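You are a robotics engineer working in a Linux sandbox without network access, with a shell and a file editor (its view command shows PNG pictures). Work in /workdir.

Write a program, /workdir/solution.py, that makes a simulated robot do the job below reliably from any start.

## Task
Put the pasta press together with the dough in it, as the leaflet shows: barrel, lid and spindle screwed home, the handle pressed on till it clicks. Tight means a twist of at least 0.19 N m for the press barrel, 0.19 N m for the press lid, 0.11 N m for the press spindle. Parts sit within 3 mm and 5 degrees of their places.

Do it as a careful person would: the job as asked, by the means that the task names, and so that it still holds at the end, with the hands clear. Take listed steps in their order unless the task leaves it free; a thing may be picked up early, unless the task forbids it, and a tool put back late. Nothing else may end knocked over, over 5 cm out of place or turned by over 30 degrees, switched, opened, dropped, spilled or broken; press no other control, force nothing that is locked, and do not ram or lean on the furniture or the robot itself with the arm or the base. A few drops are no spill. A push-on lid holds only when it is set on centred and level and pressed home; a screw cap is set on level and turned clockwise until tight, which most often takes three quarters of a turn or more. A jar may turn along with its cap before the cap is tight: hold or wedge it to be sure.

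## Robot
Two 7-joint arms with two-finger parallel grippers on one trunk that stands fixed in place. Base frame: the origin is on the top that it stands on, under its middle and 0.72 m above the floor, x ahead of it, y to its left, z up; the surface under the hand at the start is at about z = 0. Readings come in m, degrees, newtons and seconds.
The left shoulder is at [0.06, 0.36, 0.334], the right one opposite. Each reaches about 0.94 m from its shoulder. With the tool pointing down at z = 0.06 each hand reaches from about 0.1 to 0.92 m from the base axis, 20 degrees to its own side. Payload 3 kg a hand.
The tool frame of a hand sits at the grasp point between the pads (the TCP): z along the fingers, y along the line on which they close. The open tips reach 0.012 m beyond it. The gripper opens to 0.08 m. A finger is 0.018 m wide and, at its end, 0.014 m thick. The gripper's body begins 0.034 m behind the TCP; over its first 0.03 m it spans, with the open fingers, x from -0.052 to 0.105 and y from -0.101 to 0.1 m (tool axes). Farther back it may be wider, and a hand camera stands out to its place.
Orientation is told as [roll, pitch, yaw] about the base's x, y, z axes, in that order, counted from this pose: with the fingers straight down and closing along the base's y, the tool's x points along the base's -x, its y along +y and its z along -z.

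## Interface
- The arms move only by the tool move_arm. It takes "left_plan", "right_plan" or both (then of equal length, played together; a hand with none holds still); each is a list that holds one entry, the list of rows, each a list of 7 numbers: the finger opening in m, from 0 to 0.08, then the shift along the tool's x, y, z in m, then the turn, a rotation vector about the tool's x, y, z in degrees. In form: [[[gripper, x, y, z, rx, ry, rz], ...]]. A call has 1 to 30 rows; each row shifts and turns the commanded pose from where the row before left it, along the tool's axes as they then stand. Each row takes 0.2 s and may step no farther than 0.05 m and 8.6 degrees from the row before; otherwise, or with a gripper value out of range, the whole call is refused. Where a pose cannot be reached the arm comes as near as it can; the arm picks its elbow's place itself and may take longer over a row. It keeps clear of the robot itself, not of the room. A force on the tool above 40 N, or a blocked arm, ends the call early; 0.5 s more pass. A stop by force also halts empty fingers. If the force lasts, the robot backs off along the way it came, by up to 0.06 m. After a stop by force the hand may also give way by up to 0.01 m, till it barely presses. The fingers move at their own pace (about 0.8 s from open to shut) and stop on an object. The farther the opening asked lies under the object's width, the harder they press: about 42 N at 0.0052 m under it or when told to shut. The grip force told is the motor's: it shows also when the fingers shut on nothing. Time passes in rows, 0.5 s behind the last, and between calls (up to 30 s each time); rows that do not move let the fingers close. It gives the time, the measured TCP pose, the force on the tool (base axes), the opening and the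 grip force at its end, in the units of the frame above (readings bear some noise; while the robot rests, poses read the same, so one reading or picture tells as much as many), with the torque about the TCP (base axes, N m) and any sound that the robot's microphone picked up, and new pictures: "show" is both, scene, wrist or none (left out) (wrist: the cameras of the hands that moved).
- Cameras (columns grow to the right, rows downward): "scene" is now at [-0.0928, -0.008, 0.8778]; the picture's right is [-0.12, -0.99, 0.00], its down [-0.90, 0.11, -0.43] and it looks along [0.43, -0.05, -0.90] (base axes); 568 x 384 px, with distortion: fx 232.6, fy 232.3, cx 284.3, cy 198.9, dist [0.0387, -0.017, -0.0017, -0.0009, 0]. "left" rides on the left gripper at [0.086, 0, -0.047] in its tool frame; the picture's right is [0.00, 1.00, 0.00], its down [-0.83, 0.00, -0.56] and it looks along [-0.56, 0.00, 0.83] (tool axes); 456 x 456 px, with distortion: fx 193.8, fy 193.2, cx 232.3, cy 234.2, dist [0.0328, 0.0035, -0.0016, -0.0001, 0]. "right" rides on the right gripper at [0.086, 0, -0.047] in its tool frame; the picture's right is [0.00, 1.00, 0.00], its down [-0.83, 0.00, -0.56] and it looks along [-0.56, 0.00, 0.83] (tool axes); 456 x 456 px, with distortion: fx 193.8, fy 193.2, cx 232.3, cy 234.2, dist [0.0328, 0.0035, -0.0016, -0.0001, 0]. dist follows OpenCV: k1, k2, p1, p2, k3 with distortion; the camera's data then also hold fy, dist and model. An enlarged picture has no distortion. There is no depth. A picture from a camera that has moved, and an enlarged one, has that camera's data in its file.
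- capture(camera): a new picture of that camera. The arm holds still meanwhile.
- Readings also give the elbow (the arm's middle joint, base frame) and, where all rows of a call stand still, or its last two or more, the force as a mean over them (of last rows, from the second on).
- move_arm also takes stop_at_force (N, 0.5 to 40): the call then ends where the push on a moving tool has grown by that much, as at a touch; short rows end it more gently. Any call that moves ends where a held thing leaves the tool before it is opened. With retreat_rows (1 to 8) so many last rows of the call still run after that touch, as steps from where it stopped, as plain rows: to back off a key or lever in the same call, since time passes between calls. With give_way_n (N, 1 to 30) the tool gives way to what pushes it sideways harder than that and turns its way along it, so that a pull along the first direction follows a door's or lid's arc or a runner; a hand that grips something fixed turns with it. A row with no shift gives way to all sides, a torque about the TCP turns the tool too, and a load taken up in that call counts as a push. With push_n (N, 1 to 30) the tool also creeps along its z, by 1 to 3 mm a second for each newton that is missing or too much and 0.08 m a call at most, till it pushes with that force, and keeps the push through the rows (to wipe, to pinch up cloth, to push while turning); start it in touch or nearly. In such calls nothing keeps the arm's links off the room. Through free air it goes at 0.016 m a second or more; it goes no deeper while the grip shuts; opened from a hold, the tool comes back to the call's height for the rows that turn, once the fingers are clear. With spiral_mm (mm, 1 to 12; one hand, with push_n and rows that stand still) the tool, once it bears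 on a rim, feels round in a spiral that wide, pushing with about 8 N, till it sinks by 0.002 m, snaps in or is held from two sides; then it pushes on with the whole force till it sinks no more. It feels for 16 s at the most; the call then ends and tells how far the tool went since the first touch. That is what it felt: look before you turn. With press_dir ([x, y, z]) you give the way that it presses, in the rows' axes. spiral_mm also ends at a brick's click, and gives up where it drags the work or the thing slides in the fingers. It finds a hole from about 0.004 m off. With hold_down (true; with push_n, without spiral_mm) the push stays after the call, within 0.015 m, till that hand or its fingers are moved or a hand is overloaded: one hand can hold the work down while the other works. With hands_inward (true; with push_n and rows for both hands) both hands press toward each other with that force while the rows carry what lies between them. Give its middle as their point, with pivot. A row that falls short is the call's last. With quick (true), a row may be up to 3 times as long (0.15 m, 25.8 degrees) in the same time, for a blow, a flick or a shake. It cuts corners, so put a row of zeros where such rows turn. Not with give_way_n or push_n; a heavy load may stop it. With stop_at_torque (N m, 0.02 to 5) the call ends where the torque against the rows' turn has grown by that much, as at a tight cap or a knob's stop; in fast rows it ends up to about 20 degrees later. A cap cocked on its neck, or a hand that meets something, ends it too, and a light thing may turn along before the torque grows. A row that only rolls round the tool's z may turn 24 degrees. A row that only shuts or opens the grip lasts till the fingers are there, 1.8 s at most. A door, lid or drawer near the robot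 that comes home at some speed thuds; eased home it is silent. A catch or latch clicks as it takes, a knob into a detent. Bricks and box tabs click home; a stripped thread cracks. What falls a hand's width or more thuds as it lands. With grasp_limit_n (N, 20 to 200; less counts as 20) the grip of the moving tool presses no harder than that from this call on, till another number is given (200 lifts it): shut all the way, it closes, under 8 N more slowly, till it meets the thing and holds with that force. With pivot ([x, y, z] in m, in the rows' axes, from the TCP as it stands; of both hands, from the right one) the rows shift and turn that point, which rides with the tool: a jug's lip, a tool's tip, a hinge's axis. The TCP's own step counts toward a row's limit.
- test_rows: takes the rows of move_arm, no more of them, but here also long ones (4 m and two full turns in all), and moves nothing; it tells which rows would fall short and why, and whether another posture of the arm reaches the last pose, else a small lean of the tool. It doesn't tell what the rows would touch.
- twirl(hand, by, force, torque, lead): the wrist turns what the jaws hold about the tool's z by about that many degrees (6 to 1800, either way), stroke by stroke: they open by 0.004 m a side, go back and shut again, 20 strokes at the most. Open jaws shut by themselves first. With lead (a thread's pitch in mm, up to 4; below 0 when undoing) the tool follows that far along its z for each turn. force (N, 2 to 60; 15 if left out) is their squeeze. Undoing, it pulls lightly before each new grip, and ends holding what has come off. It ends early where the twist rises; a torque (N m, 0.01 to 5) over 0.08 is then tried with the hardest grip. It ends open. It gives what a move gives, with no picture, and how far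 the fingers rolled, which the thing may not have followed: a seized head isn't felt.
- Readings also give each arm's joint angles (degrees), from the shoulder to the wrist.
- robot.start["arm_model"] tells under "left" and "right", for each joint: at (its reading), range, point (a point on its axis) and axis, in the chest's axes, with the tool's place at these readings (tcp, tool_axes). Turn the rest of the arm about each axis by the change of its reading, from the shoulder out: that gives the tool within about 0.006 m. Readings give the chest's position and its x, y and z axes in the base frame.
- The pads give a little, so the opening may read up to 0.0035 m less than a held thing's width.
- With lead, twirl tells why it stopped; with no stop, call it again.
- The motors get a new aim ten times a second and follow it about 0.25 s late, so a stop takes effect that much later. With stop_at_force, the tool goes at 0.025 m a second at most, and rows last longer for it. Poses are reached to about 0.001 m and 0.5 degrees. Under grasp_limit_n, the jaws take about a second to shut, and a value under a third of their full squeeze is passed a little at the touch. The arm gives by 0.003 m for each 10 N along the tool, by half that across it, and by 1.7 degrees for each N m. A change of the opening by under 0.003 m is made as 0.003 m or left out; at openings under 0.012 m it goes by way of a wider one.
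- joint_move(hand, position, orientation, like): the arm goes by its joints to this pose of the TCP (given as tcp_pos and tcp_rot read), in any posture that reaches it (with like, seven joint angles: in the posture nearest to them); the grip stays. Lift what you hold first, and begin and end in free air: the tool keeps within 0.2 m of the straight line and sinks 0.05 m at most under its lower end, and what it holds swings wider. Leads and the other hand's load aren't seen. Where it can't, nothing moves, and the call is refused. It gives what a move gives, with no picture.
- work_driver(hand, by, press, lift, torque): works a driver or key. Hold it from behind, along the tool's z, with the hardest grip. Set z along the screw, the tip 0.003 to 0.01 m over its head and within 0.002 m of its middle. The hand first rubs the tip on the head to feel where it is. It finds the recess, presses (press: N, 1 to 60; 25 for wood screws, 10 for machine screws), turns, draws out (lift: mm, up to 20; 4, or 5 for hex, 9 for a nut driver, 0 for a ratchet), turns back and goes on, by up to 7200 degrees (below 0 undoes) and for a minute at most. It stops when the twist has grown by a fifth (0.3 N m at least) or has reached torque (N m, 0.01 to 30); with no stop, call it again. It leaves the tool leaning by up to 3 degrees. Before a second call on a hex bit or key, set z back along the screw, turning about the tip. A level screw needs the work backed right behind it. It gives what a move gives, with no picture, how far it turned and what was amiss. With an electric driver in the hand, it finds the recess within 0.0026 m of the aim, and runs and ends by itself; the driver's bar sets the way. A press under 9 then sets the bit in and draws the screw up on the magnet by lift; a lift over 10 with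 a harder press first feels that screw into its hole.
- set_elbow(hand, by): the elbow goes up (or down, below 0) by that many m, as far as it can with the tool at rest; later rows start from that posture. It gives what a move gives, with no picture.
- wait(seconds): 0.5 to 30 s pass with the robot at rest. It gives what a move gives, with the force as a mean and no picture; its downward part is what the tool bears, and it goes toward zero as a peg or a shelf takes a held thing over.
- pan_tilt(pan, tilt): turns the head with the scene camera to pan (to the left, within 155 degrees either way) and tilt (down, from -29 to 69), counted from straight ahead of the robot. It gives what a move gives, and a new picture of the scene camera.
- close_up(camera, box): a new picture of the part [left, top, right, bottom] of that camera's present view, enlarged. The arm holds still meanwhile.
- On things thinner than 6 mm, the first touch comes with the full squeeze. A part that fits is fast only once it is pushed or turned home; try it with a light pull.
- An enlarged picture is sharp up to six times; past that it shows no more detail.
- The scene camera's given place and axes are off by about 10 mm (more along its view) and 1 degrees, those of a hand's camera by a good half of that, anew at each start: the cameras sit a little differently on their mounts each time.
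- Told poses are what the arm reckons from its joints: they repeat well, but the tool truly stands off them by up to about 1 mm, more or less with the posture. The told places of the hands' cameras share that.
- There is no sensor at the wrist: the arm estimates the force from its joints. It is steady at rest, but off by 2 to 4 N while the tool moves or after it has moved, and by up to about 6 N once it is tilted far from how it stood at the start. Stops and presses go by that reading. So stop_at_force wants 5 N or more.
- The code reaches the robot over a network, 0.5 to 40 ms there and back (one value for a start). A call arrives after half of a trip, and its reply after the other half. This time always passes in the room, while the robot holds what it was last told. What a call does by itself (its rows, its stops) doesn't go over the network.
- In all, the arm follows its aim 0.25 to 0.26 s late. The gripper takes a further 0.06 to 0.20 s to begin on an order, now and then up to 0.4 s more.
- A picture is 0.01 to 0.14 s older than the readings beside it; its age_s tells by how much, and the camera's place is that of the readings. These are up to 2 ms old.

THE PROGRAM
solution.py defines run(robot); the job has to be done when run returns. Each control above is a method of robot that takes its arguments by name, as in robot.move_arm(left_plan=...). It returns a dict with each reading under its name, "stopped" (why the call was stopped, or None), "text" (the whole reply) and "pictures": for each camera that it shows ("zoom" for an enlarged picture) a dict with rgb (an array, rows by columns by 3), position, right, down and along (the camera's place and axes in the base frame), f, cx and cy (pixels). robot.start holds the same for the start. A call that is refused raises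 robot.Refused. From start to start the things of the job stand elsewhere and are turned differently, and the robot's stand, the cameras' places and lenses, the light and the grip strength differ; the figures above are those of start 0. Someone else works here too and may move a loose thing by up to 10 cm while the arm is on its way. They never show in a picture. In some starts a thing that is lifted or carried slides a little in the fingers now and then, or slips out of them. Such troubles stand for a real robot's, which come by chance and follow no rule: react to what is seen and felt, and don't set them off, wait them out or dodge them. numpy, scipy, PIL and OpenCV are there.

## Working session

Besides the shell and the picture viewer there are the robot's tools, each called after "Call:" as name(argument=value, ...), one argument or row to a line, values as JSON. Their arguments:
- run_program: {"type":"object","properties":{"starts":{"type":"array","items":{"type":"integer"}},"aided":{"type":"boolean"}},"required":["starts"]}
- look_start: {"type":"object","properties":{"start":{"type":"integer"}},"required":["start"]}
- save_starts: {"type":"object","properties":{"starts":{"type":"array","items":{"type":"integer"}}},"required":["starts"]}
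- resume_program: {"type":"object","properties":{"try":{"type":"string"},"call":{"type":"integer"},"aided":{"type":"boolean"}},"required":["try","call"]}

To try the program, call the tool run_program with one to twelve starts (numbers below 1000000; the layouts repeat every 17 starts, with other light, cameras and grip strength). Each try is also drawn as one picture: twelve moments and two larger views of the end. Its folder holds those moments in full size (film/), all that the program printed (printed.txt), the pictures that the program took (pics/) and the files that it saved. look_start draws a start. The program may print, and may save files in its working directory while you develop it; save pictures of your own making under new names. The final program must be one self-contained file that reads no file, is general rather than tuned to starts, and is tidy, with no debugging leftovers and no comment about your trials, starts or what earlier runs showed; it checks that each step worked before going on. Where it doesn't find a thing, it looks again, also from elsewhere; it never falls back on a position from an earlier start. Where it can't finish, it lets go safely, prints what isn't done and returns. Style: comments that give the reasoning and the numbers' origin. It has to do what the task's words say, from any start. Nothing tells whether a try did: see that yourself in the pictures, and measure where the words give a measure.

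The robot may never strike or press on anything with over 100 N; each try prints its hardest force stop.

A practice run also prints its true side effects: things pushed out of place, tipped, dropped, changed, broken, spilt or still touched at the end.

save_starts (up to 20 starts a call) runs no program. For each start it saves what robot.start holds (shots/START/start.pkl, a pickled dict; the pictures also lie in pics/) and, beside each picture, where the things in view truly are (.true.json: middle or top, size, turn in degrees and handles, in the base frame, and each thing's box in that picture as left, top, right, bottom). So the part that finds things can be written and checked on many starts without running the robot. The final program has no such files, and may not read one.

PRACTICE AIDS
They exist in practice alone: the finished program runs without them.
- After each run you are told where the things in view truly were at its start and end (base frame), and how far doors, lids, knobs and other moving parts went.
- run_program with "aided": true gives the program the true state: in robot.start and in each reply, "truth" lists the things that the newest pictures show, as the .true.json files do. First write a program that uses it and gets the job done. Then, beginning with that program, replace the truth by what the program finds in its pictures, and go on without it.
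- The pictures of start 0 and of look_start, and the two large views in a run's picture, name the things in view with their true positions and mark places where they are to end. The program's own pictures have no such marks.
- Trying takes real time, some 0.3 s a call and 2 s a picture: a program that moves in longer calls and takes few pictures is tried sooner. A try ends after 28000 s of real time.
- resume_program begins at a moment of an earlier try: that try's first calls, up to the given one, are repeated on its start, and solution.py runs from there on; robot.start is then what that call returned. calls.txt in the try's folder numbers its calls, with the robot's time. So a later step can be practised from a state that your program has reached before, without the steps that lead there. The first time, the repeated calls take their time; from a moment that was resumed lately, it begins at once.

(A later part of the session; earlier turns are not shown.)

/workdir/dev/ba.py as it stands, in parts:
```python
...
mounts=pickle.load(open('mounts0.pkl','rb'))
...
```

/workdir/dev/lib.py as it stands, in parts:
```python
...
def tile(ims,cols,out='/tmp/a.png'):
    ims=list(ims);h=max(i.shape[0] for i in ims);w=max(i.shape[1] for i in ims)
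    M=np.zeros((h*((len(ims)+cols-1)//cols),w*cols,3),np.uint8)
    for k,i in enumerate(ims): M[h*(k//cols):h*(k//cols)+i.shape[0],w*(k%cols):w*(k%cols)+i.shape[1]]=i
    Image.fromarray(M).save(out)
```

```bash
cd /workdir/dev; cat src/40_camera.py src/50_shapes.py src/55_fitting.py
```

```text
# ------------------------------------------------------------------- cameras

EDGE_STEP = 14.0  # grey levels: a step this high counts as half an edge; the top's marbling stays under it


class View:
    """A picture with its camera's pose (x right, y down, z along the view) and lens."""

    def __init__(self, picture, camera, tool=None, opening=WIDE):
        self.rgb = np.asarray(picture["rgb"])
        self.camera, self.tool, self.opening = camera, tool, opening
        self.f = np.array([picture["f"], picture.get("fy", picture["f"])])
        self.centre = np.array([picture["cx"], picture["cy"]])
        self.dist = np.array(picture.get("dist", np.zeros(5)))
        self.size = np.array(self.rgb.shape[1::-1])
        self.eye = camera[:3, 3]
        self.kept = {}

    def project(self, points):
        """Pixels of points in the base frame, by OpenCV's lens model; far off for what lies behind."""
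        local = (np.asarray(points) - self.eye) @ self.camera[:3, :3]
        flat = local[..., :2] / np.maximum(local[..., 2:], 1e-4)
        if self.dist.any():
            k1, k2, p1, p2, k3 = self.dist
            x, y = flat[..., 0], flat[..., 1]
            square = np.minimum(x * x + y * y, 3)  # the polynomial folds back outside the picture
            flat = (flat * (1 + square * (k1 + square * (k2 + square * k3)))[..., None]
                    + np.stack([2 * p1 * x * y + p2 * (square + 2 * x * x),
                                2 * p2 * x * y + p1 * (square + 2 * y * y)], -1) * (square < 3)[..., None])
        return np.clip(flat * self.f + self.centre, -1e4, 1e4)

    def shows(self, pixels, border=2):
        return ((pixels >= border) & (pixels <= self.size - 1 - border)).all(-1)

    def pixel_size(self, point):
        """Metres that one pixel covers at a point."""
        return max((point - self.eye) @ self.camera[:3, 2], 0.02) / self.f[0]

    def smoothed(self, blur):
        blur = round(blur * 2) / 2 if blur > 1 else 0.7
        if blur not in self.kept:
            self.kept[blur] = cv2.GaussianBlur(self.rgb.astype(np.float32), (0, 0), blur)
        return self.kept[blur]

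    def colours(self, pixels, blur=0.7):
        """Colours at pixel positions, from the picture smoothed by blur pixels."""
        return sampled(self.smoothed(blur), pixels)

    def edge_field(self, slack):
        """At each pixel, how much of an edge lies within slack pixels (0 to 1), times the cosine
        and sine of twice its direction: light on dark and dark on light then count alike."""
        slack = max(round(slack * 2) / 2, 1)
        if ("edges", slack) not in self.kept:
            blur = max(0.7, slack / 2)
            gx, gy = (cv2.Sobel(self.smoothed(blur), -1, *d) / 8 for d in ((1, 0), (0, 1)))
            doubled = np.dstack([(gx * gx - gy * gy).mean(2), (2 * gx * gy).mean(2)])
            strength = np.sqrt((gx * gx + gy * gy).mean(2))
            field = doubled * (saturated(3 * max(blur, 1) * strength / EDGE_STEP) / (strength ** 2 + 1e-6))[..., None]
            self.kept["edges", slack] = cv2.GaussianBlur(field, (0, 0), slack / 2)
        return self.kept["edges", slack]


def sampled(image, pixels):
    flat = np.asarray(pixels, np.float32).reshape(-1, 2)
    rows = np.resize(flat, (len(flat) // 1000 + 1, 1000, 2))  # remap wants a picture of modest width
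    found = cv2.remap(image, rows, None, cv2.INTER_LINEAR, borderMode=cv2.BORDER_REPLICATE)
    return found.reshape((-1,) + image.shape[2:])[:len(flat)].reshape(np.shape(pixels)[:-1] + image.shape[2:])


def saturated(strength):
    return strength ** 2 / (1 + strength ** 2)


def told_camera(picture):
    axes = np.array([picture["right"], picture["down"], picture["along"]]).T
    return pose(picture["position"], Rotation.from_matrix(axes).as_matrix())


def told_tool(reading, side):
    rotation = Rotation.from_euler("xyz", reading[side + "_tcp_rot"], degrees=True).as_matrix()
    return pose(reading[side + "_tcp_pos"], rotation @ TOOL_DOWN)


# -------------------------------------------------------------------- shapes
# A shape is a few solids, given in mm. A solid tells which points lie in it, and which
# edges an eye sees on it: their points and directions, and which of them are outline.

class Lathe:
    """A solid of revolution about z. Its profile (radius, z) runs from the bottom outward,
    up the outside and back inward over the top."""

    CELL = 0.2 * MM

    def __init__(self, profile, frame=np.eye(4)):
        self.profile, self.frame = np.array(profile, float) * MM, frame
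        self.low = self.profile[:, 1].min() - MM
        cells = (self.profile - [0, self.low]) / self.CELL
        self.section = np.zeros((cells.max(0).astype(int) + 6)[::-1], np.uint8)
        cv2.fillPoly(self.section, [cells.round().astype(np.int32)], 1)
        self.section = cv2.erode(self.section, np.ones((3, 3)))  # so that no edge hides itself
        radius = self.profile[:, 0].max()
        self.bounds = np.array([[-radius, -radius, self.low + MM], [radius, radius, self.profile[:, 1].max()]])
        along = unit(np.roll(self.profile, -1, 0) - self.profile)
        self.normals = np.c_[along[:, 1], -along[:, 0]]

    def holds(self, points):
        column = np.minimum(np.hypot(points[..., 0], points[..., 1]) / self.CELL, self.section.shape[1] - 1)
        row = np.clip((points[..., 2] - self.low) / self.CELL, 0, self.section.shape[0] - 1)
        return self.section[row.round().astype(int), column.round().astype(int)] > 0

    def edges(self, eye, step):
        found = []
        for i, (radius, z) in enumerate(self.profile):
            if radius > 0:
                angle = np.linspace(0, 2 * np.pi, int(2 * np.pi * radius / step) + 4, endpoint=False)
                out = np.c_[np.cos(angle), np.sin(angle), 0 * angle]
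                points = radius * out + z * Z
                facing = [((eye - points) * (r * out + h * Z)).sum(1) > 0 for r, h in self.normals[[i - 1, i]]]
                seen = facing[0] | facing[1]
                found.append((points[seen], np.cross(Z, out)[seen], (facing[0] ^ facing[1])[seen]))
            # The two lines along which the eye grazes the outer face that starts here.
            (r, h), end = self.normals[i], self.profile[(i + 1) % len(self.profile)]
            count = int(abs(end[1] - z) / step + 0.3)
            if r > 0.5 and count:
                cosine = (radius - h / r * (eye[2] - z)) / max(np.hypot(*eye[:2]), 1e-6)
                for sign in (-1, 1) if abs(cosine) < 1 else ():
                    angle = np.arctan2(eye[1], eye[0]) + sign * np.arccos(cosine)
                    out = np.array([np.cos(angle), np.sin(angle), 0])
                    found.append(line(radius * out + z * Z, end[0] * out + end[1] * Z, count, True))
        return found


class Block:
    """A box between two corners; rounded edges stand back from the sharp ones by inset."""

    def __init__(self, low, high, inset=0.0, frame=np.eye(4)):
        self.bounds, self.inset, self.frame = np.array([low, high], float) * MM, inset * MM, frame

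    def holds(self, points):
        skin = self.inset + 0.2 * MM
        return ((points > self.bounds[0] + skin) & (points < self.bounds[1] - skin)).all(-1)

    def edges(self, eye, step):
        found, inner = [], self.bounds + [[self.inset], [-self.inset]]
        for along, ends in itertools.product(range(3), itertools.product((0, 1), repeat=2)):
            across = [(along + 1) % 3, (along + 2) % 3]
            facing = [(eye[k] > self.bounds[e, k]) == e for k, e in zip(across, ends)]
            if any(facing):
                both = inner.copy()
                both[:, across] = inner[list(ends), across]
                count = int((both[1, along] - both[0, along]) / step) + 1
                found.append(line(*both, count, not all(facing)))
        return found


def line(start, end, count, outline):
    share = (np.arange(count)[:, None] + 0.5) / count
    return start + share * (end - start), np.tile(unit(end - start), (count, 1)), np.full(count, outline)


class Shape:
    def __init__(self, *solids):
        self.solids = solids
        corners = np.vstack([apply(s.frame, grid(*s.bounds.T)) for s in solids])
        self.bounds = np.array([corners.min(0), corners.max(0)])
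        self.middle = self.bounds.mean(0)
        self.reach = np.linalg.norm(np.ptp(self.bounds, axis=0)) / 2

    def holds(self, points):
        return np.any([s.holds(apply(inverse(s.frame), points)) for s in self.solids], 0)

    def hides(self, points, eye):
        """Which of the points does the shape hide from the eye?"""
        toward = unit(eye - points)
        # Steps of 0.3 mm at first, for an edge's own lip, and longer ones farther off.
        steps = 0.5 * MM + np.linspace(0.02, 1, 45) ** 1.7 * min(2 * self.reach, 0.12)
        return self.holds(points[:, None] + steps[:, None] * toward[:, None]).any(1)

    def edges(self, eye, step):
        """Points, directions and outline flags of the edges in sight, in the shape's frame."""
        found = [(apply(s.frame, p), d @ s.frame[:3, :3].T, o)
                 for s in self.solids for p, d, o in s.edges(apply(inverse(s.frame), eye), step)]
        points, directions, outline = (np.concatenate(column) for column in zip(*found))
        seen = ~self.hides(points, eye)
        return points[seen], directions[seen], outline[seen]

    def cloud(self, step=4 * MM):
        """Points that fill the shape, for keeping clear of it."""
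        clouds = []
        for s in self.solids:
            points = grid(*[np.linspace(a + MM / 2, b - MM / 2, int((b - a) / step) + 2) for a, b in s.bounds.T])
            rims = [p for eye in (*np.eye(3), *-np.eye(3)) for p, _, _ in s.edges(eye, step)]
            clouds.append(apply(s.frame, np.vstack([points[s.holds(points)], *rims])))
        cloud = np.vstack(clouds)
        return cloud[np.unique((cloud / step * 1.5).round(), axis=0, return_index=True)[1]]


# ------------------------------------------------- fitting shapes to pictures

def edge_strength(view, pixels, normals, offsets, blur):
    """How much of an edge there is (0 to 1) at offsets along each point's normal."""
    along = normals[:, ::-1] * [1, -1]
    spots = pixels[:, None] + offsets[:, None] * normals[:, None]
    half = max(blur, 1.0) * normals[:, None]
    step = np.mean([view.colours(spots + aside + half, blur) - view.colours(spots + aside - half, blur)
                    for aside in np.array([-1.5, 0, 1.5])[:, None, None, None] * blur * along[:, None]], 0)
    return 1.5 * np.linalg.norm(step, axis=-1) / np.sqrt(3) / EDGE_STEP


def edges_in(view, shape, at, step, hidden=None):
    """A shape's edge points that a picture shows: in the base frame, as pixels with their
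    normals, and with their weights (an outline is surer to show than a crease)."""
    points, directions, outline = shape.edges(apply(inverse(at), view.eye), step)
    points, directions = apply(at, points), directions @ at[:3, :3].T
    pixels = view.project(points)
    along = view.project(points + 0.1 * MM * directions) - pixels
    seen = view.shows(pixels) & (np.linalg.norm(along, axis=1) * view.pixel_size(at[:3, 3]) > 0.02 * MM)
    if hidden is not None:
        seen &= ~hidden(view, points)
    return points[seen], pixels[seen], unit(along[seen])[:, ::-1] * [1, -1], np.where(outline[seen], 1.0, 0.4)


def edge_peaks(view, pixels, normals, reach, blur):
    """The edges within reach (pixels) along each normal: their offsets and worth, (n, m) each."""
    spacing = max(blur, 1.0) / 2
    offsets = np.arange(-int(reach / spacing) - 1, int(reach / spacing) + 2) * spacing
    strength = edge_strength(view, pixels, normals, offsets, blur)
    before, middle, after = strength[:, :-2], strength[:, 1:-1], strength[:, 2:]
    peak = (middle > before) & (middle >= after)
    exact = (before - after) / np.minimum(before - 2 * middle + after, -1e-6) / 2
    return offsets[1:-1] + spacing * np.clip(exact, -0.5, 0.5), saturated(middle) * peak


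def pulled(offsets, worth, expected, spread):
    """Where the edges near the expected offsets draw each point, and how firmly (0 to 1)."""
    share = worth * np.exp(-0.5 * ((offsets - expected[:, None]) / spread) ** 2)
    total = share.sum(1)
    return (share * offsets).sum(1) / np.maximum(total, 1e-9), total / (total + 0.25)


def outline_scores(view, shape, poses, slack, hidden=None, count=120):
    """How well a picture's edges agree with a shape at each of many like poses (about 0 for
    none, up to 1), forgiving errors of slack m. The first pose settles which edges show."""
    size = view.pixel_size(apply(poses[0], shape.middle))
    points, _, normals, weights = edges_in(view, shape, poses[0], max(shape.reach / 14, 2 * size), hidden)
    if len(points) < 8:
        return np.zeros(len(poses))
    some = np.linspace(0, len(points) - 1, min(count, len(points))).astype(int)
    pixels = view.project(apply(poses, apply(inverse(poses[0]), points[some])))
    x, y = normals[some].T
    agreement = sampled(view.edge_field(slack / size), pixels) * np.c_[x * x - y * y, 2 * x * y]
    return (agreement.sum(-1) * view.shows(pixels)) @ weights[some] / weights[some].sum()


def twisted(at, middle, six):
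    """The pose moved by a shift and a small turn about a point, both in base axes."""
    return pose(middle) @ nudge(six) @ pose(-middle) @ at


def refine(view, shape, at, freedom, reach, hidden=None):
    """Draw a shape's edges onto the picture's from up to reach m off. Each row of freedom is a
    motion (shift, turn about the shape's middle) of the size that is to be expected.
    Gives the pose and the share of its edges that the picture then bears out."""
    moved = np.zeros(len(freedom))
    middle = apply(at, shape.middle)
    size = view.pixel_size(middle)
    stages = max(int(np.log2(max(reach / size / 2.5, 1)) + 2.5), 2)
    for span in np.geomspace(max(reach / size, 2.5), 2.5, stages):
        blur = max(0.7, span / 6)
        points, pixels, normals, weights = edges_in(view, shape, at, max(shape.reach / 30, 2 * size), hidden)
        if len(points) < 12:
            return at, 0.0
        offsets, worth = edge_peaks(view, pixels, normals, span, blur)
        slopes = np.array([((view.project(points + 0.01 * (f[:3] + np.cross(f[3:], points - middle))) - pixels)
                            * normals).sum(1) / 0.01 for f in freedom]).T
        step = np.zeros(len(freedom))
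        for spread in np.geomspace(span / 2, max(span / 5, 0.7), 6):
            target, firm = pulled(offsets, worth, slopes @ step, spread)
            # Neighbouring points err alike: all of them together count as 40 measurements.
            weighted = slopes.T * weights * firm * 40 / len(points) / spread ** 2
            step = np.linalg.solve(weighted @ slopes + np.eye(len(freedom)), weighted @ target - moved)
        at, moved = twisted(at, middle, step @ freedom), moved + step
        middle = apply(at, shape.middle)
    near = np.abs(offsets - (slopes @ step)[:, None]) < max(1.2, 0.25 * MM / size)
    return at, float((worth * near).max(1) @ weights / weights.sum())


def freedom_of(shifts=(), turns=()):
    """Rows for refine from (direction, m) and (axis, degrees) pairs."""
    return np.array([[*(d * np.asarray(v)), 0, 0, 0] for v, d in shifts]
                    + [[0, 0, 0, *(np.radians(d) * np.asarray(v))] for v, d in turns])
```

```bash
cd /workdir/dev; cat src/60_arm.py phys.py truth0.py e4.py; cat py lib.py
```

```text
# ---------------------------------------------------------------------- arms

class Trouble(Exception):
    """A step did not go as it should. The job takes it up again from a fresh look."""


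class Link:
    """The line to the robot; it keeps the newest readings."""

    def __init__(self, robot):
        self.robot, self.reading = robot, robot.start

    def call(self, control, **arguments):
        reply = getattr(self.robot, control)(**arguments)
        if "left_tcp_pos" in reply:
            self.reading = reply
        return reply


class Arm:
    SHORTEST_LEG, LONGEST_LEG = 12, 70  # degrees of any joint in one joint move

    def __init__(self, link, side):
        self.link, self.side = link, side
        self.asked = self.opening  # every row repeats the opening that was last asked for
        self.held = None

    def read(self, name):
        return np.array(self.link.reading[f"{self.side}_{name}"])

    tool = property(lambda self: told_tool(self.link.reading, self.side))
    joints = property(lambda self: self.read("joint angles"))
    opening = property(lambda self: float(self.read("gripper_width")))
    force = property(lambda self: self.read("ft_force"))
    torque = property(lambda self: self.read("wrist_torque"))

    def play(self, steps, **options):
        """Rows from (shift, turn) steps in tool axes. Tells why the call was stopped, if it was."""
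        rows = [[float(self.asked), *map(float, step)] for step in steps]
        for i in range(0, len(rows), 30):
            reply = self.link.call("move_arm", **{self.side + "_plan": [rows[i:i + 30]]}, **options)
            if reply["stopped"]:
                return reply["stopped"]
        return None

    def slide(self, goal, pace=0.025, **options):
        """A straight move at pace m a row."""
        distance, angle = gap(self.tool, goal)
        way = between(self.tool, goal, int(max(distance / pace, angle / 6)) + 2)
        steps = inverse(way[:-1]) @ way[1:]
        return self.play(np.c_[steps[:, :3, 3], Rotation.from_matrix(steps[:, :3, :3]).as_rotvec(degrees=True)],
                         **options)

    def settle(self, goal, within=0.5 * MM, pace=0.025):
        """A straight move through free air; the arm stops up to 1 mm short, so the rest is added."""
        for _ in range(4):
            distance, angle = gap(self.tool, goal)
            if distance < within and angle < within / MM:
                return
            stopped = self.slide(goal, pace)
            if stopped:
                raise Trouble(f"the {self.side} arm was stopped: {stopped}")
        if gap(self.tool, goal)[0] > within + 2 * MM:
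            raise Trouble(f"the {self.side} arm falls short")

    def jaws(self, opening, **options):
        self.asked = float(np.clip(opening, 0, WIDE))
        self.play(np.zeros((2, 6)), **options)

    def swing(self, way):
        """Go through the postures by joint moves. False where the robot refuses to."""
        return all(self.leg(a, b) for a, b in zip([self.joints, *way], way))

    def leg(self, start, end):
        """One joint move. A long one is halved so that it keeps to the way that was checked,
        and so is a refused one: with a load, the robot takes a wrist through its dead point
        only in short steps."""
        span = np.abs(end - start).max()
        if span <= self.LONGEST_LEG:
            tool = tool_poses(self.side, end)[0]
            angles = Rotation.from_matrix(tool[:3, :3] @ TOOL_DOWN).as_euler("xyz", degrees=True)
            try:
                stopped = self.link.call("joint_move", hand=self.side, position=tool[:3, 3].tolist(),
                                         orientation=angles.tolist(), like=end.tolist())["stopped"]
            except self.link.robot.Refused as e:
                print("REFUSED",self.joints.round(),end.round(),e)
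                if span < self.SHORTEST_LEG:
                    return False
            else:
                if stopped:
                    raise Trouble(f"the {self.side} arm was stopped: {stopped}")
                return True
        return self.leg(start, (start + end) / 2) and self.leg((start + end) / 2, end)


import pickle
def boxes(truth,skip=()):
    pts=[]
    for t in truth:
        if t['name'] in skip: continue
        c=np.array(t['centre']);s=np.array(t['size'])
        if t['tilt']>45: s=np.array([s[2],s[2],s[0]])*.8
        P=grid(*[np.linspace(-a/2,a/2,int(a/0.008)+2) for a in s])
        if 'leaflet' in t['name']: P=P[P[:,2]<P[:,1]+0.01]
        if 'stand' in t['name']: P=P[(P[:,2]<-0.04)|((np.abs(P[:,1])<0.03)&(P[:,2]<0.05))]
        pts.append(P@turn(Z,t['yaw']).T+c)
    pts.append(grid(np.arange(.18,.5,.01),np.arange(-.5,-.28,.01),np.arange(0,.09,.01)))
    return np.vstack(pts)
def grasp(h,tilt,yaw=0,depth=0):
    R=turn(Z,yaw)@turn(Y,tilt)@TOOL_DOWN
    return pose(h*Z+R[:,2]*depth,R)
def back(T,d): return T@pose([0,0,-d])
class Ph:
    def __init__(s,robot):
        s.link=Link(robot);s.A={k:Arm(s.link,k) for k in ('left','right')};s.robot=robot
        s.T={t['name']:t for t in pickle.load(open('/workdir/runs/006_start0/log.pkl','rb'))['start']['truth']} if 0 else {t['name']:t for t in TRUTH}
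        s.gone=set();s.extra=np.zeros((0,3));s.n=0
    def space(s,side,skip=(),load=None,extra=True):
        return Space(side,np.vstack([boxes(TRUTH,set(skip)|s.gone),s.extra if extra else np.zeros((0,3))]),s.A[other(side)].joints,load)
    def go(s,side,strokes,skip=(),op=0.08,load=None,spin=(0,0),extra=True):
        a=s.A[side];m,q=s.space(side,skip,None,extra).rate(np.array(strokes),op,a.joints,spin)
        for i in np.argsort(-m):
            if not np.isfinite(m[i]): break
            way=s.space(side,(),load).path(a.joints,q[i],op)
            if way and a.swing(way):
                a.settle(strokes[i][0]);print('go',side,i,round(m[i],2),q[i].round());return strokes[i]
        raise Exception('no way')
    def say(s,side,tag):
        a=s.A[side];r=s.link.reading
        print(f"{tag:14s} t{r['t']} p{a.tool[:3,3].round(4)} rot{r[side+'_tcp_rot']} F{a.force} T{a.torque} w{a.opening} g{a.read('gripper_force')} q7 {a.joints[6]} stop {r['stopped']}")
    def text(s): print('   >>',' | '.join(l for l in s.link.reading['text'].split('\n') if not l.startswith(('left_','right_','chest','head','t:')))[:700])
    def shot(s,cam,P,rad,name):
        pic=s.robot.capture(camera=cam)['pictures'][cam]
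        v=View(pic,told_camera(pic));u=v.project(np.array(P));w=max(rad/v.pixel_size(np.array(P)),38);u=np.clip(u,w,v.size-1-w)
        z=s.robot.close_up(camera=cam,box=[int(u[0]-w),int(u[1]-w),int(u[0]-w)+int(2*w),int(u[1]-w)+int(2*w)])['pictures']['zoom']
        s.n+=1;cv2.imwrite(f'z{name}.png',z['rgb'][...,::-1])
        pickle.dump(dict(side=cam,r={k:v for k,v in s.link.reading.items() if k!='pictures'},pic=pic,zoom=z),open(f'z{name}.pkl','wb'))
    def park(s,side): s.go(side,[[pose([0.3,0.5*SENSE[side][0]*-1,0.4],TOOL_DOWN)]])
    def pick(s,side,name,grasps,op,close,limit=40,lift=0.08):
        a=s.A[side];a.jaws(op)
        st=s.go(side,[[back(g,0.07),back(g,0.03),g] for g in grasps],[name],op)
        a.settle(st[-1]);a.jaws(close,grasp_limit_n=limit);a.play(np.zeros((3,6)));s.say(side,'gripped');s.gone.add(name)
        a.slide(shifted(st[-1],lift*Z));s.say(side,'lifted');assert a.opening>0.005;return st[-1]
    def lower(s,side,goal,f=6):
        a=s.A[side];assert a.opening>0.005;a.settle(shifted(goal,0.012*Z),0.0003);s.say(side,'above');a.slide(shifted(goal,-0.004*Z),0.002,stop_at_force=f);s.say(side,'touch');print('     goal',goal[:3,3]);s.text()
    def leave(s,side,op,d=0.06):
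        a=s.A[side];a.jaws(op);a.slide(back(a.tool,d))
YAWS=range(0,360,30)
RING=np.array([0.389,-0.037,0])
def truth_pose(t):
    R=turn(Z,t['yaw'])@turn(Y,t['tilt'])
    if 'spindle'==t['name'][-7:] and t['tilt']>45: R=turn(Z,225)@turn(Y,t['tilt'])
    if t['tilt']<3: R=turn(Z,t['yaw'])
    return pose(np.array(t['centre'])-R[:,2]*t['size'][2]/2,R)
def update(s,cams=('scene','left','right')):
    for cam in cams:
        for t in s.robot.capture(camera=cam)['truth']:
            if t['name'] in s.T and 'rod' not in t['name']: s.T[t['name']].update(t)
def tell(s,*names):
    update(s)
    for n in names: print('      ',{k:v for k,v in s.T[n].items() if k!='size'})
def fetch(s,side,name,Gs,op,close,limit,goals,load=None,skip=('pasta press stand',),above=0.05,lift=0.13):
    a=s.A[side]
    for k in range(5):
        s.gone.discard(name);update(s);at=truth_pose(s.T[name]);a.jaws(op)
        try:
            st=s.go(side,[[back(at@g,0.07),back(at@g,0.03),at@g] for g in Gs],[name],op)
            a.settle(st[1]);update(s,[side])
            if gap(at,truth_pose(s.T[name]))[0]>0.002: print('moved');a.slide(st[0]);continue
            a.settle(st[-1]);a.jaws(close,grasp_limit_n=limit);a.play(np.zeros((3,6)));s.say(side,'gripped');s.gone.add(name)
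            a.slide(shifted(st[-1],lift*Z));s.say(side,'lifted')
            s.link.call('wait',seconds=0.5)
            if a.opening<0.005: continue
            if goals is None: return
            st=s.go(side,[[shifted(g,above*Z),g] for g in goals],skip,0.05,load,extra=False)
            if a.opening<0.005: continue
            tell(s,name);return st[-1]
        except Trouble as e: print(e)
    raise Exception('gave up')
def twirl(s,side,name,**k):
    a=s.A[side]
    for i in range(6):
        r=s.link.call('twirl',hand=side,**k);a.asked=a.opening;s.say(side,'twirled');s.text();tell(s,name)
        if r['stopped'] or k['by']<1000: break
def tower(top): return apply(pose(RING),Shape(Lathe([(0,100),(28,100),(28,top),(0,top)])).cloud())
TRUTH=[{'name': 'pasta press stand', 'centre': [0.389, -0.037, 0.055], 'size': [0.17, 0.14, 0.11], 'yaw': -11.0, 'tilt': 0, 'foot_top_z': [0.0, 0.11]}, {'name': 'bronze pasta die', 'centre': [0.307, 0.162, 0.008], 'size': [0.038, 0.038, 0.016], 'yaw': 10.0, 'tilt': 0, 'foot_top_z': [0.0, 0.016]}, {'name': 'pasta dough', 'centre': [0.444, 0.216, 0.025], 'size': [0.035, 0.035, 0.05], 'yaw': -94.0, 'tilt': 0, 'foot_top_z': [0.0, 0.05]}, {'name': 'press piston', 'centre': [0.247, 0.04, 0.013], 'size': [0.038, 0.038, 0.026], 'yaw': 76.0, 'tilt': 0, 'foot_top_z': [0.0, 0.026]}, {'name': 'press barrel', 'centre': [0.184, 0.125, 0.026], 'size': [0.054, 0.054, 0.095], 'yaw': 20.0, 'tilt': 93, 'foot_top_z': [-0.004, 0.055]}, {'name': 'press lid', 'centre': [0.218, -0.228, 0.017], 'size': [0.055, 0.055, 0.034], 'yaw': 100.0, 'tilt': 0, 'foot_top_z': [0.0, 0.034]}, {'name': 'press spindle', 'centre': [0.505, -0.192, 0.011], 'size': [0.026, 0.026, 0.094], 'yaw': 117.0, 'tilt': 84, 'foot_top_z': [-0.011, 0.032]}, {'name': 'press handle', 'centre': [0.179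, -0.098, 0.01], 'size': [0.14, 0.022, 0.019], 'yaw': 156.0, 'tilt': 0, 'foot_top_z': [0.0, 0.019]}, {'name': 'pasta press leaflet', 'centre': [0.643, 0.084, 0.118], 'size': [0.42, 0.235, 0.236], 'yaw': -92.0, 'tilt': 0, 'foot_top_z': [0.0, 0.236]}, {'name': 'dough board', 'centre': [0.42, 0.16, 0.005], 'size': [0.075, 0.075, 0.01], 'yaw': -86.0, 'tilt': 0, 'foot_top_z': [0.0, 0.01]}, {'name': 'drying rod', 'centre': [0.345, 0.269, 0.017], 'size': [0.01, 0.24, 0.01], 'yaw': -90.0, 'tilt': 11, 'foot_top_z': [0.011, 0.023]}, {'name': 'drying rod', 'centre': [0.35, 0.309, 0.017], 'size': [0.01, 0.24, 0.01], 'yaw': -90.0, 'tilt': 11, 'foot_top_z': [0.011, 0.023]}, {'name': 'spindle holder', 'centre': [0.36, -0.18, 0.018], 'size': [0.06, 0.06, 0.036], 'yaw': -90.0, 'tilt': 0, 'foot_top_z': [0.0, 0.036]}, {'name': 'drying rod', 'centre': [0.348, 0.349, 0.017], 'size': [0.01, 0.24, 0.01], 'yaw': -90.0, 'tilt': 11, 'foot_top_z': [0.011, 0.023]}, {'name': 'drying rod', 'centre': [0.355, 0.389, 0.017], 'size': [0.01, 0.24, 0.01], 'yaw': -90.0, 'tilt': 11, 'foot_top_z': [0.011, 0.023]}, {'name': 'rod rest', 'centre': [0.35, 0.388, 0.01], 'size': [0.27, 0.174, 0.019], 'yaw': -90.0, 'tilt': 0, 'foot_top_z': [0.0, 0.019]}]
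def early(s):
    T=s.T;R=s.A['right'];L=s.A['left']
    s.park('left')
    Gs=[grasp(0.016,0,y) for y in YAWS]
    g=fetch(s,'right','bronze pasta die',Gs,0.06,0,40,[pose(RING+0.106*Z)@g for g in Gs])
    s.lower('right',g);s.leave('right',0.06)
    G=grasp(0.075,-55)
    load=np.c_[apply(inverse(G),np.array([[0,0,z] for z in (0.02,0.05,0.08)])),[0.032]*3]
    g=fetch(s,'right','press barrel',[G],0.075,0,60,[pose(RING+0.1*Z,turn(Z,y))@G for y in YAWS],load,above=0.06)
    s.lower('right',shifted(g,0.004*Z));s.leave('right',0.07);s.extra=tower(201)
    Gs=[pose(RING+0.106*Z)@grasp(0.082,0,y) for y in YAWS]
    st=s.go('right',[[back(g,0.06),g] for g in Gs],[],0.065,spin=(-60,60),extra=False)
    R.settle(st[1]);twirl(s,'right','press barrel',by=1800,force=30,lead=2,torque=0.4);s.leave('right',0.07,0.05)
    Gs=[grasp(0.045,0,y) for y in YAWS];R.jaws(0.05)
    g=fetch(s,'right','pasta dough',Gs,0.05,0.0312,40,[pose(RING+0.1635*Z)@g for g in Gs],np.array([[0,0,0.03,0.025]]),lift=0.2)
    R.settle(g,pace=0.01);s.leave('right',0.045)
    Gs=[grasp(0.026,0,y) for y in YAWS]
    g=fetch(s,'right','press piston',Gs,0.04,0,40,[pose(RING+0.183*Z)@g for g in Gs],lift=0.22)
    R.settle(g,pace=0.01);s.leave('right',0.03)
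    Gs=[grasp(0.016,0,y) for y in YAWS]
    s.park('right')
    g=fetch(s,'left','press lid',Gs,0.08,0,40,[pose(RING+0.185*Z)@g for g in Gs],np.array([[0,0,0,0.035]]),lift=0.2)
    s.lower('left',g);twirl(s,'left','press lid',by=1800,force=30,lead=2,torque=0.4);s.leave('left',0.08,0.05);s.extra=tower(217);s.park('left')
def spindle(s):
    T=s.T;R=s.A['right']
    name='press spindle';update(s)
    H=np.array(T['spindle holder']['centre'])*[1,1,0]
    G=grasp(0.076,-78,0,-0.004)
    load=np.c_[apply(inverse(G),np.array([[0,0,z] for z in (0.005,0.025,0.05)])),[0.012]*3]
    g=fetch(s,'right',name,[G],0.045,0,40,[pose(H+0.036*Z,turn(Z,y))@G for y in YAWS],load,skip=['spindle holder'],above=0.03)
    s.shot('right',H+0.07*Z,0.07,'sp_over')
    R.settle(shifted(g,0.005*Z),0.0003);s.shot('right',H+0.04*Z,0.03,'sp_near')
    R.slide(shifted(g,-0.036*Z),0.002,stop_at_force=6);s.say('right','down');tell(s,name)
    s.leave('right',0.045);tell(s,name);s.shot('right',H+0.06*Z,0.06,'sp_in')
def late(s):
    T=s.T;R=s.A['right'];name='press spindle'
    Gs=[grasp(0.078,0,y) for y in YAWS]
    g=fetch(s,'right',name,Gs,0.045,0,40,[pose(RING+0.217*Z)@g for g in Gs],np.array([[0,0,z,0.01] for z in (.03,.05,.07)]),above=0.03,lift=0.1)
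    s.shot('right',RING+0.25*Z,0.06,'sp_lid')
    s.lower('right',g);tell(s,name);s.shot('right',RING+0.22*Z,0.03,'sp_touch')
    twirl(s,'right',name,by=360,force=20,lead=4,torque=0.25)
    twirl(s,'right',name,by=1800,force=20,lead=4,torque=0.25)
    twirl(s,'right',name,by=1800,force=20,lead=4,torque=0.25)
    twirl(s,'right',name,by=360,force=20,lead=4,torque=0.25)
    s.leave('right',0.04,0.04);s.shot('right',RING+0.28*Z,0.03,'sp_home');s.shot('right',RING+0.25*Z,0.06,'sp_home2')
def handle(s):
    T=s.T;L=s.A['left'];name='press handle';tell(s,'press spindle');top=T['press spindle']['foot_top_z'][1];s.park('right');s.extra=tower(top*1000)
    Gs=[grasp(0.014,0,y) for y in (0,180)]
    g=fetch(s,'left',name,Gs,0.045,0,200,[pose(RING+top*Z,turn(Z,T['press spindle']['yaw']+y))@Gs[0] for y in (0,90,180,270)],np.array([[x,0,0,0.015] for x in np.linspace(-.06,.06,7)]),above=0.03,lift=0.28)
    s.shot('left',RING+(top+0.015)*Z,0.05,'h_over')
    L.settle(shifted(g,0.003*Z),0.0003);s.say('left','above');s.shot('left',RING+(top+0.005)*Z,0.03,'h_near')
    for f in (6,10,15,20,25,30):
        L.slide(shifted(L.tool,-0.02*Z),0.001,stop_at_force=f);s.say('left',f'push {f}');s.text();tell(s,name)
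        if 'click' in s.link.reading['text']: break
    s.shot('left',RING+(top-0.005)*Z,0.03,'h_on')
    L.slide(shifted(L.tool,0.003*Z),0.001,stop_at_force=5);s.say('left','pull');s.text();tell(s,name,'press spindle')
    s.leave('left',0.045,0.05);tell(s,name);s.shot('left',RING+top*Z,0.08,'h_end')
def run(robot):
    s=Ph(robot);s.park("left");spindle(s);early(s);late(s);handle(s)
#!/bin/bash
cd /workdir/dev; PYTHONPATH=/workdir/dev:$PYTHONPATH exec python3 "$@"
import glob,os,pickle,json,time
_d=os.path.dirname(os.path.abspath(__file__))
for _f in sorted(glob.glob(_d+'/src/*.py')): exec(compile(open(_f).read(),_f,'exec'))
np.set_printoptions(precision=4,suppress=True,linewidth=200)
from PIL import Image
def tile(ims,cols,out='/tmp/a.png'):
    ims=list(ims);h=max(i.shape[0] for i in ims);w=max(i.shape[1] for i in ims)
    M=np.zeros((h*((len(ims)+cols-1)//cols),w*cols,3),np.uint8)
    for k,i in enumerate(ims): M[h*(k//cols):h*(k//cols)+i.shape[0],w*(k%cols):w*(k%cols)+i.shape[1]]=i
    Image.fromarray(M).save(out)
```

```bash
cd /workdir/dev; cat ba.py collect1.py; ls -la ../runs/006_start0 | head -20; cat zt.py
```

```text
from lib import *
from scipy.optimize import least_squares
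D=pickle.load(open('../runs/006_start0/log.pkl','rb'));L=D['log']
NOM=pose([0.0857,0,-0.0475],Rotation.from_matrix([[0,-0.827,-0.5622],[1,0,0],[0,-0.5622,0.827]]).as_matrix())
def draw(view,shape,at,scale=1.0,hidden=None,im=None):
    if im is None: im=cv2.resize(view.rgb,None,fx=scale,fy=scale,interpolation=cv2.INTER_CUBIC)
    p,px,n,w=edges_in(view,shape,at,5*view.pixel_size(at[:3,3])/scale,hidden)
    for u,k in zip((px+.5)*scale-.5,w): cv2.circle(im,(int(round(u[0])),int(round(u[1]))),1 if scale>1.2 else 0,(255,0,0) if k==1 else (0,255,255),-1)
    return im
def rz(name,side_mount,at,rr,zz,sel=None):
    "edge evidence for circles (r,z) about the axis of at"
    S=np.zeros((len(zz),len(rr)));N=0
    for e in L:
        if e['name']!=name: continue
        v=View(e['zoom'],told_tool(e['r'],e['side'])@side_mount[e['side']])
        a=np.radians(np.arange(0,360,4));out=np.c_[np.cos(a),np.sin(a),0*a]
        G=grid(zz,rr)*MM;P=apply(at,(G[:,None,1:]*out+G[:,None,:1]*Z).reshape(-1,3));Tn=np.tile(np.cross(Z,out),(len(G),1))@at[:3,:3].T
        px=v.project(P);n=unit(v.project(P+1e-4*Tn)-px)[:,::-1]*[1,-1]
        s=saturated(1.5*np.linalg.norm(v.colours(px+n*.7)-v.colours(px-n*.7),axis=1)/1.73/14)*v.shows(px)
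        S+=s.reshape(len(zz),len(rr),-1).mean(2);N+=1
    return S/N
T={t['name']:t for t in D['start']['truth']}
def tilted(t):
    return pose(t['centre'],turn(Z,t['yaw'])@turn(Y,t['tilt']))
def corr(v,sh,at,coarse,reach):
    "per-view free fit, then the edge correspondences in the shape's frame"
    if coarse:
        cx,cy=v.camera[:3,0],v.camera[:3,1];G=grid(*[np.arange(-coarse,coarse+1e-6,0.0005)]*2);G=np.vstack([[0,0],G])
        poses=pose(G[:,:1]*cx+G[:,1:]*cy)@at
        at=poses[np.argmax(outline_scores(v,sh,poses,0.0008))]
    at,q=refine(v,sh,at,freedom_of([(a,0.003) for a in np.eye(3)]),reach)
    p,px,n,w=edges_in(v,sh,at,0.0012)
    off,worth=edge_peaks(v,px,n,4,0.7);t,firm=pulled(off,worth,np.zeros(len(p)),1.5)
    return apply(inverse(at),p),px+t[:,None]*n,n,w*firm,q,at
def basis(profile,p):
    "weights of the profile's vertices for lathe points"
    P=np.array(profile,float)*MM;rzp=np.c_[np.hypot(p[:,0],p[:,1]),p[:,2]];A=P;B=np.roll(P,-1,0)
    s=np.clip(((rzp[:,None]-A)*(B-A)).sum(-1)/np.maximum(((B-A)**2).sum(-1),1e-12),0,1)
    d=np.linalg.norm(A+s[...,None]*(B-A)-rzp[:,None],axis=-1);k=d.argmin(1);W=np.zeros((len(p),len(P)));r=np.arange(len(p))
    W[r,k]=1-s[r,k];W[r,(k+1)%len(P)]+=s[r,k];return W
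def adjust(objs,mounts,fitmount=True,rounds=3,coarse=0.007,usecam=False):
    "objs: name -> dict(f=profile function, p=params, at=pose, free=twists)"
    for rnd in range(rounds):
        data=[]
        for e in L:
            if e['name'] not in objs: continue
            o=objs[e['name']];tool=told_tool(e['r'],e['side'])
            if usecam: tool[:3,3]=e['zoom']['position']-tool[:3,:3]@NOM[:3,3]
            v=View(e['zoom'],tool@mounts[e['side']])
            prof=o['f'](o['p']);p,t,n,w,q,_=corr(v,Shape(Lathe(prof)),o['at'],coarse if rnd==0 else 0,0.0008)
            data.append((e,v,tool,basis(prof,p),unit(p*[1,1,0]),t,n,np.sqrt(w),q))
        names=list(objs)
        def unpack(x):
            m={s:mounts[s]@nudge(x[6*i:6*i+6]*MM*np.array([1,1,1,10,10,10])*fitmount) for i,s in enumerate(['left','right'])};k=15;O={}
            for n in names:
                o=objs[n];a=len(o['p']);b=len(o['free'])
                O[n]=(o['p']+x[k:k+a],twisted(o['at'],o['at'][:3,3],x[k+a:k+a+b]@o['free']));k+=a+b
            return m,O,x[12:15]*MM,k
        def res(x,per=False):
            m,O,off,_=unpack(x);out=[]
            for e,v,tool,W,rad,t,n,w,q in data:
                p,at=O[e['name']];rzp=W@(np.array(objs[e['name']]['f'](p))*MM)
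                v.camera=pose(off*(1 if e['side']=='left' else -1)/2)@tool@m[e['side']];v.eye=v.camera[:3,3]
                out.append(((v.project(apply(at,rzp[:,:1]*rad+rzp[:,1:]*Z))-t)*n).sum(1)*w*v.pixel_size(at[:3,3])/MM)
            return out if per else np.concatenate(out+[x*0.03])
        k=unpack(np.zeros(500))[3]
        r=least_squares(res,np.zeros(k),loss='soft_l1',f_scale=0.3);per=res(r.x,True)
        m,O,off,_=unpack(r.x);mounts.update(m)
        for n in names: objs[n]['p'],objs[n]['at']=O[n]
    print('rms',np.sqrt(np.mean(np.concatenate(per)**2)),'left-right',off*1000)
    print('rms per view',np.round([np.sqrt(np.mean(a**2)) for a in per],2));print('q',np.round([d[-1] for d in data],2))
    for n in names: print(n,objs[n]['p'].round(2),objs[n]['at'][:3,3],objs[n]['at'][:3,2])
    for s in mounts: d=inverse(NOM)@mounts[s];print(s,mounts[s][:3,3]*1000,Rotation.from_matrix(d[:3,:3]).as_rotvec(degrees=True))
XY=freedom_of([(X,MM),(Y,MM)])
mounts=pickle.load(open('mounts0.pkl','rb'))
def axisfree(at): 
    side=unit(np.cross(at[:3,2],Z));return freedom_of([(a,MM) for a in np.eye(3)],[(Z,1),(side,1)])
def lying(name,h,yaw):
    t=T[name];a=turn(Z,yaw)@turn(Y,t['tilt']);return pose(np.array(t['centre'])-a[:,2]*h/2,a)
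def views(n): return [View(e['zoom'],told_tool(e['r'],e['side'])@mounts[e['side']]) for e in L if e['name']==n]
import pickle
def run(robot):
    st={'r':robot.start};log=[]
    truth=robot.start['truth']
    pts=[]
    for t in truth:
        c=np.array(t['centre']);s=np.array(t['size'])
        if t['tilt']>45: s=np.array([s[2],s[2],s[0]])
        P=grid(*[np.linspace(-a/2,a/2,int(a/0.008)+2) for a in s])
        if 'leaflet' in t['name']: P=P[P[:,2]<P[:,1]+0.01]
        pts.append(P@turn(Z,t['yaw']).T+c)
    pts.append(grid(np.arange(.18,.5,.01),np.arange(-.5,-.28,.01),np.arange(0,.09,.01)))
    pts=np.vstack(pts)
    J=lambda s:np.array(st['r'][s+'_joint angles'])
    def goq(side,sp,q):
        way=sp.path(J(side),q,0.08)
        if way is None: print('no path');return False
        a=J(side)
        for b in way:
            n=int(np.abs(b-a).max()/60)+1
            for k in range(1,n+1):
                qq=a+(b-a)*k/n;T=tool_poses(side,qq)[0]
                try:
                    st['r']=robot.joint_move(hand=side,position=T[:3,3].tolist(),orientation=Rotation.from_matrix(T[:3,:3]@TOOL_DOWN).as_euler('xyz',degrees=True).tolist(),like=qq.tolist())
                except robot.Refused as e:
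                    print('refused',qq.round(),e);return False
                if np.abs(J(side)-qq).max()>2 or st['r']['stopped']: print('dev',qq.round(),J(side),st['r']['stopped'])
            a=b
        return True
    def go(side,T):
        sp=Space(side,pts,J(other(side)))
        m,q=sp.rate(T[None,None],0.08,J(side),least=0.012)
        if not np.isfinite(m[0]): return False
        return goq(side,sp,q[0])
    def shot(side,name,X,rad):
        pic=robot.capture(camera=side)['pictures'][side]
        v=View(pic,told_camera(pic));u=v.project(X);w=rad/v.pixel_size(X)
        w=max(w,38);u=np.clip(u,w,455-w)
        z=robot.close_up(camera=side,box=[int(u[0]-w),int(u[1]-w),int(u[0]-w)+int(2*w),int(u[1]-w)+int(2*w)])['pictures']['zoom']
        log.append(dict(name=name,side=side,r={k:v for k,v in st['r'].items() if k!='pictures'},pic=pic,zoom=z))
    T={t['name']:t for t in truth}
    park={'left':pose([0.3,0.55,0.4],TOOL_DOWN),'right':pose([0.3,-0.55,0.4],TOOL_DOWN)}
    go('right',park['right'])
    for side,names in [('left',['bronze pasta die','press piston','press barrel','pasta dough','pasta press stand','press lid']),('right',['press piston','pasta press stand','press spindle','press handle','spindle holder'])]:
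        go(side,pose([0.3,0.0,0.28],turn(Z,180*0)@TOOL_DOWN))
        for w in [0.05,0.02,0.08]:
            st['r']=robot.move_arm(**{side+'_plan':[[[w,0,0,0,0,0,0]]*2]})
            tl=told_tool(st['r'],side)
            for sg in (-1,1): shot(side,'finger',apply(tl,[0,sg*(w/2+0.008),-0.004]),0.024)
            shot(side,'fingers',apply(tl,[0,0,-0.004]),w/2+0.028)
        for n in names:
            c=np.array(T[n]['centre']);rad=max(T[n]['size'])*0.68
            if 'stand' in n: c[2]=0.105;rad=0.032
            k=0
            for i,yaw in enumerate(range(0,360,45)):
                tilt=[0,25,-25,35][i%4]
                R=turn(Z,yaw)@TOOL_DOWN@turn(Y,-tilt)
                d=0.075+rad*0.8+(0.03 if tilt>0 else 0)
                if not go(side,pose(c-R@[0.005,0,d],R)): continue
                shot(side,n,c,rad);k+=1
                if 'stand' in n and i%2==0: shot(side,'standall',c-[0,0,.04],0.125)
            print(side,n,k,st['r']['t'])
        go(side,park[side])
    pickle.dump(dict(log=log,start=robot.start),open('log.pkl','wb'))
total 108536
drwxr-xr-x  4 agent agent      4096 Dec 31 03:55 .
drwxr-xr-x 24 agent agent      4096 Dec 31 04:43 ..
-rw-r--r--  1 agent agent      7564 Jan  1  1970 calls.txt
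drwxr-xr-x  2 agent agent      4096 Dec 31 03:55 film
-rw-r--r--  1 agent agent   1509459 Jan  1  1970 film.png
-rw-r--r--  1 agent agent 109553665 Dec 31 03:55 log.pkl
drwxr-xr-x  2 agent agent     12288 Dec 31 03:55 pics
-rw-r--r--  1 agent agent      9531 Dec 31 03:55 printed.txt
-rw-r--r--  1 agent agent     23073 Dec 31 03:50 solution.py
import sys
from lib import *
d=glob.glob('../runs/%s_*'%sys.argv[1])[0]
tile([cv2.resize(np.array(Image.open(f'{d}/z{n}.png').convert('RGB')),(400,400),interpolation=cv2.INTER_AREA) for n in sys.argv[3:]],int(sys.argv[2]))
```

View /workdir/start0/pics/000_scene.png

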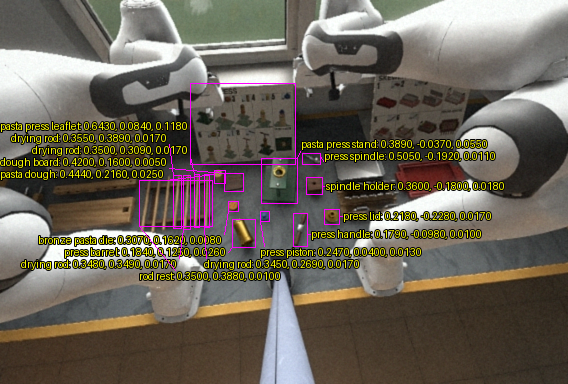

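```bash
cd /workdir/dev; cat > f1.py <<'E'
from ba import *
F=[e for e in L if e['name'].startswith('finger')]
for i,e in enumerate(F): print(i,e['name'],e['side'],e['r'][e['side']+'_gripper_width'],e['zoom']['rgb'].shape,round(e['zoom']['f']),e['zoom']['cx'],e['zoom']['cy'], e['zoom'].keys() if i==0 else '')
for s in mounts: print(s,mounts[s])
pickle.dump(F,open('fingers0.pkl','wb'))
tile([F[i]['zoom']['rgb'] for i in (0,1,3,6,9,10)],3)
E
./py f1.py
```

```text
0 finger left 0.0499 (456, 456, 3) 809 534.9 -213.2 dict_keys(['position', 'right', 'down', 'along', 'f', 'cx', 'cy', 'age_s', 'rgb'])
1 finger left 0.0499 (456, 456, 3) 810 -105.1 -213.2 
2 fingers left 0.0499 (456, 456, 3) 364 222.9 53.1 
3 finger left 0.02 (456, 456, 3) 803 391.0 -210.3 
4 finger left 0.02 (456, 456, 3) 804 42.4 -210.9 
5 fingers left 0.02 (456, 456, 3) 503 219.7 -43.8 
6 finger left 0.08 (456, 456, 3) 812 680.6 -217.5 
7 finger left 0.08 (456, 456, 3) 812 -250.1 -212.8 
8 fingers left 0.08 (456, 456, 3) 286 224.1 141.7 
9 finger right 0.0499 (456, 456, 3) 824 557.1 -209.3 
10 finger right 0.0499 (456, 456, 3) 823 -82.1 -208.8 
11 fingers right 0.0499 (456, 456, 3) 370 232.1 46.5 
12 finger right 0.02 (456, 456, 3) 818 410.7 -206.5 
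13 finger right 0.02 (456, 456, 3) 817 64.4 -202.2 
14 fingers right 0.02 (456, 456, 3) 514 235.1 -39.9 
15 finger right 0.0798 (456, 456, 3) 826 704.8 -212.4 
16 finger right 0.0798 (456, 456, 3) 826 -226.3 -208.6 
17 fingers right 0.0798 (456, 456, 3) 291 230.4 136.6 
left [[-0.0127 -0.8337 -0.5521  0.079 ]
 [ 0.9999 -0.0083 -0.0103  0.0022]
 [ 0.004  -0.5522  0.8337 -0.0442]
 [ 0.      0.      0.      1.    ]]
right [[ 0.0046 -0.8316 -0.5554  0.079 ]
 [ 1.      0.0041  0.0021  0.0022]
 [ 0.0006 -0.5554  0.8316 -0.0491]
 [ 0.      0.      0.      1.    ]]
```

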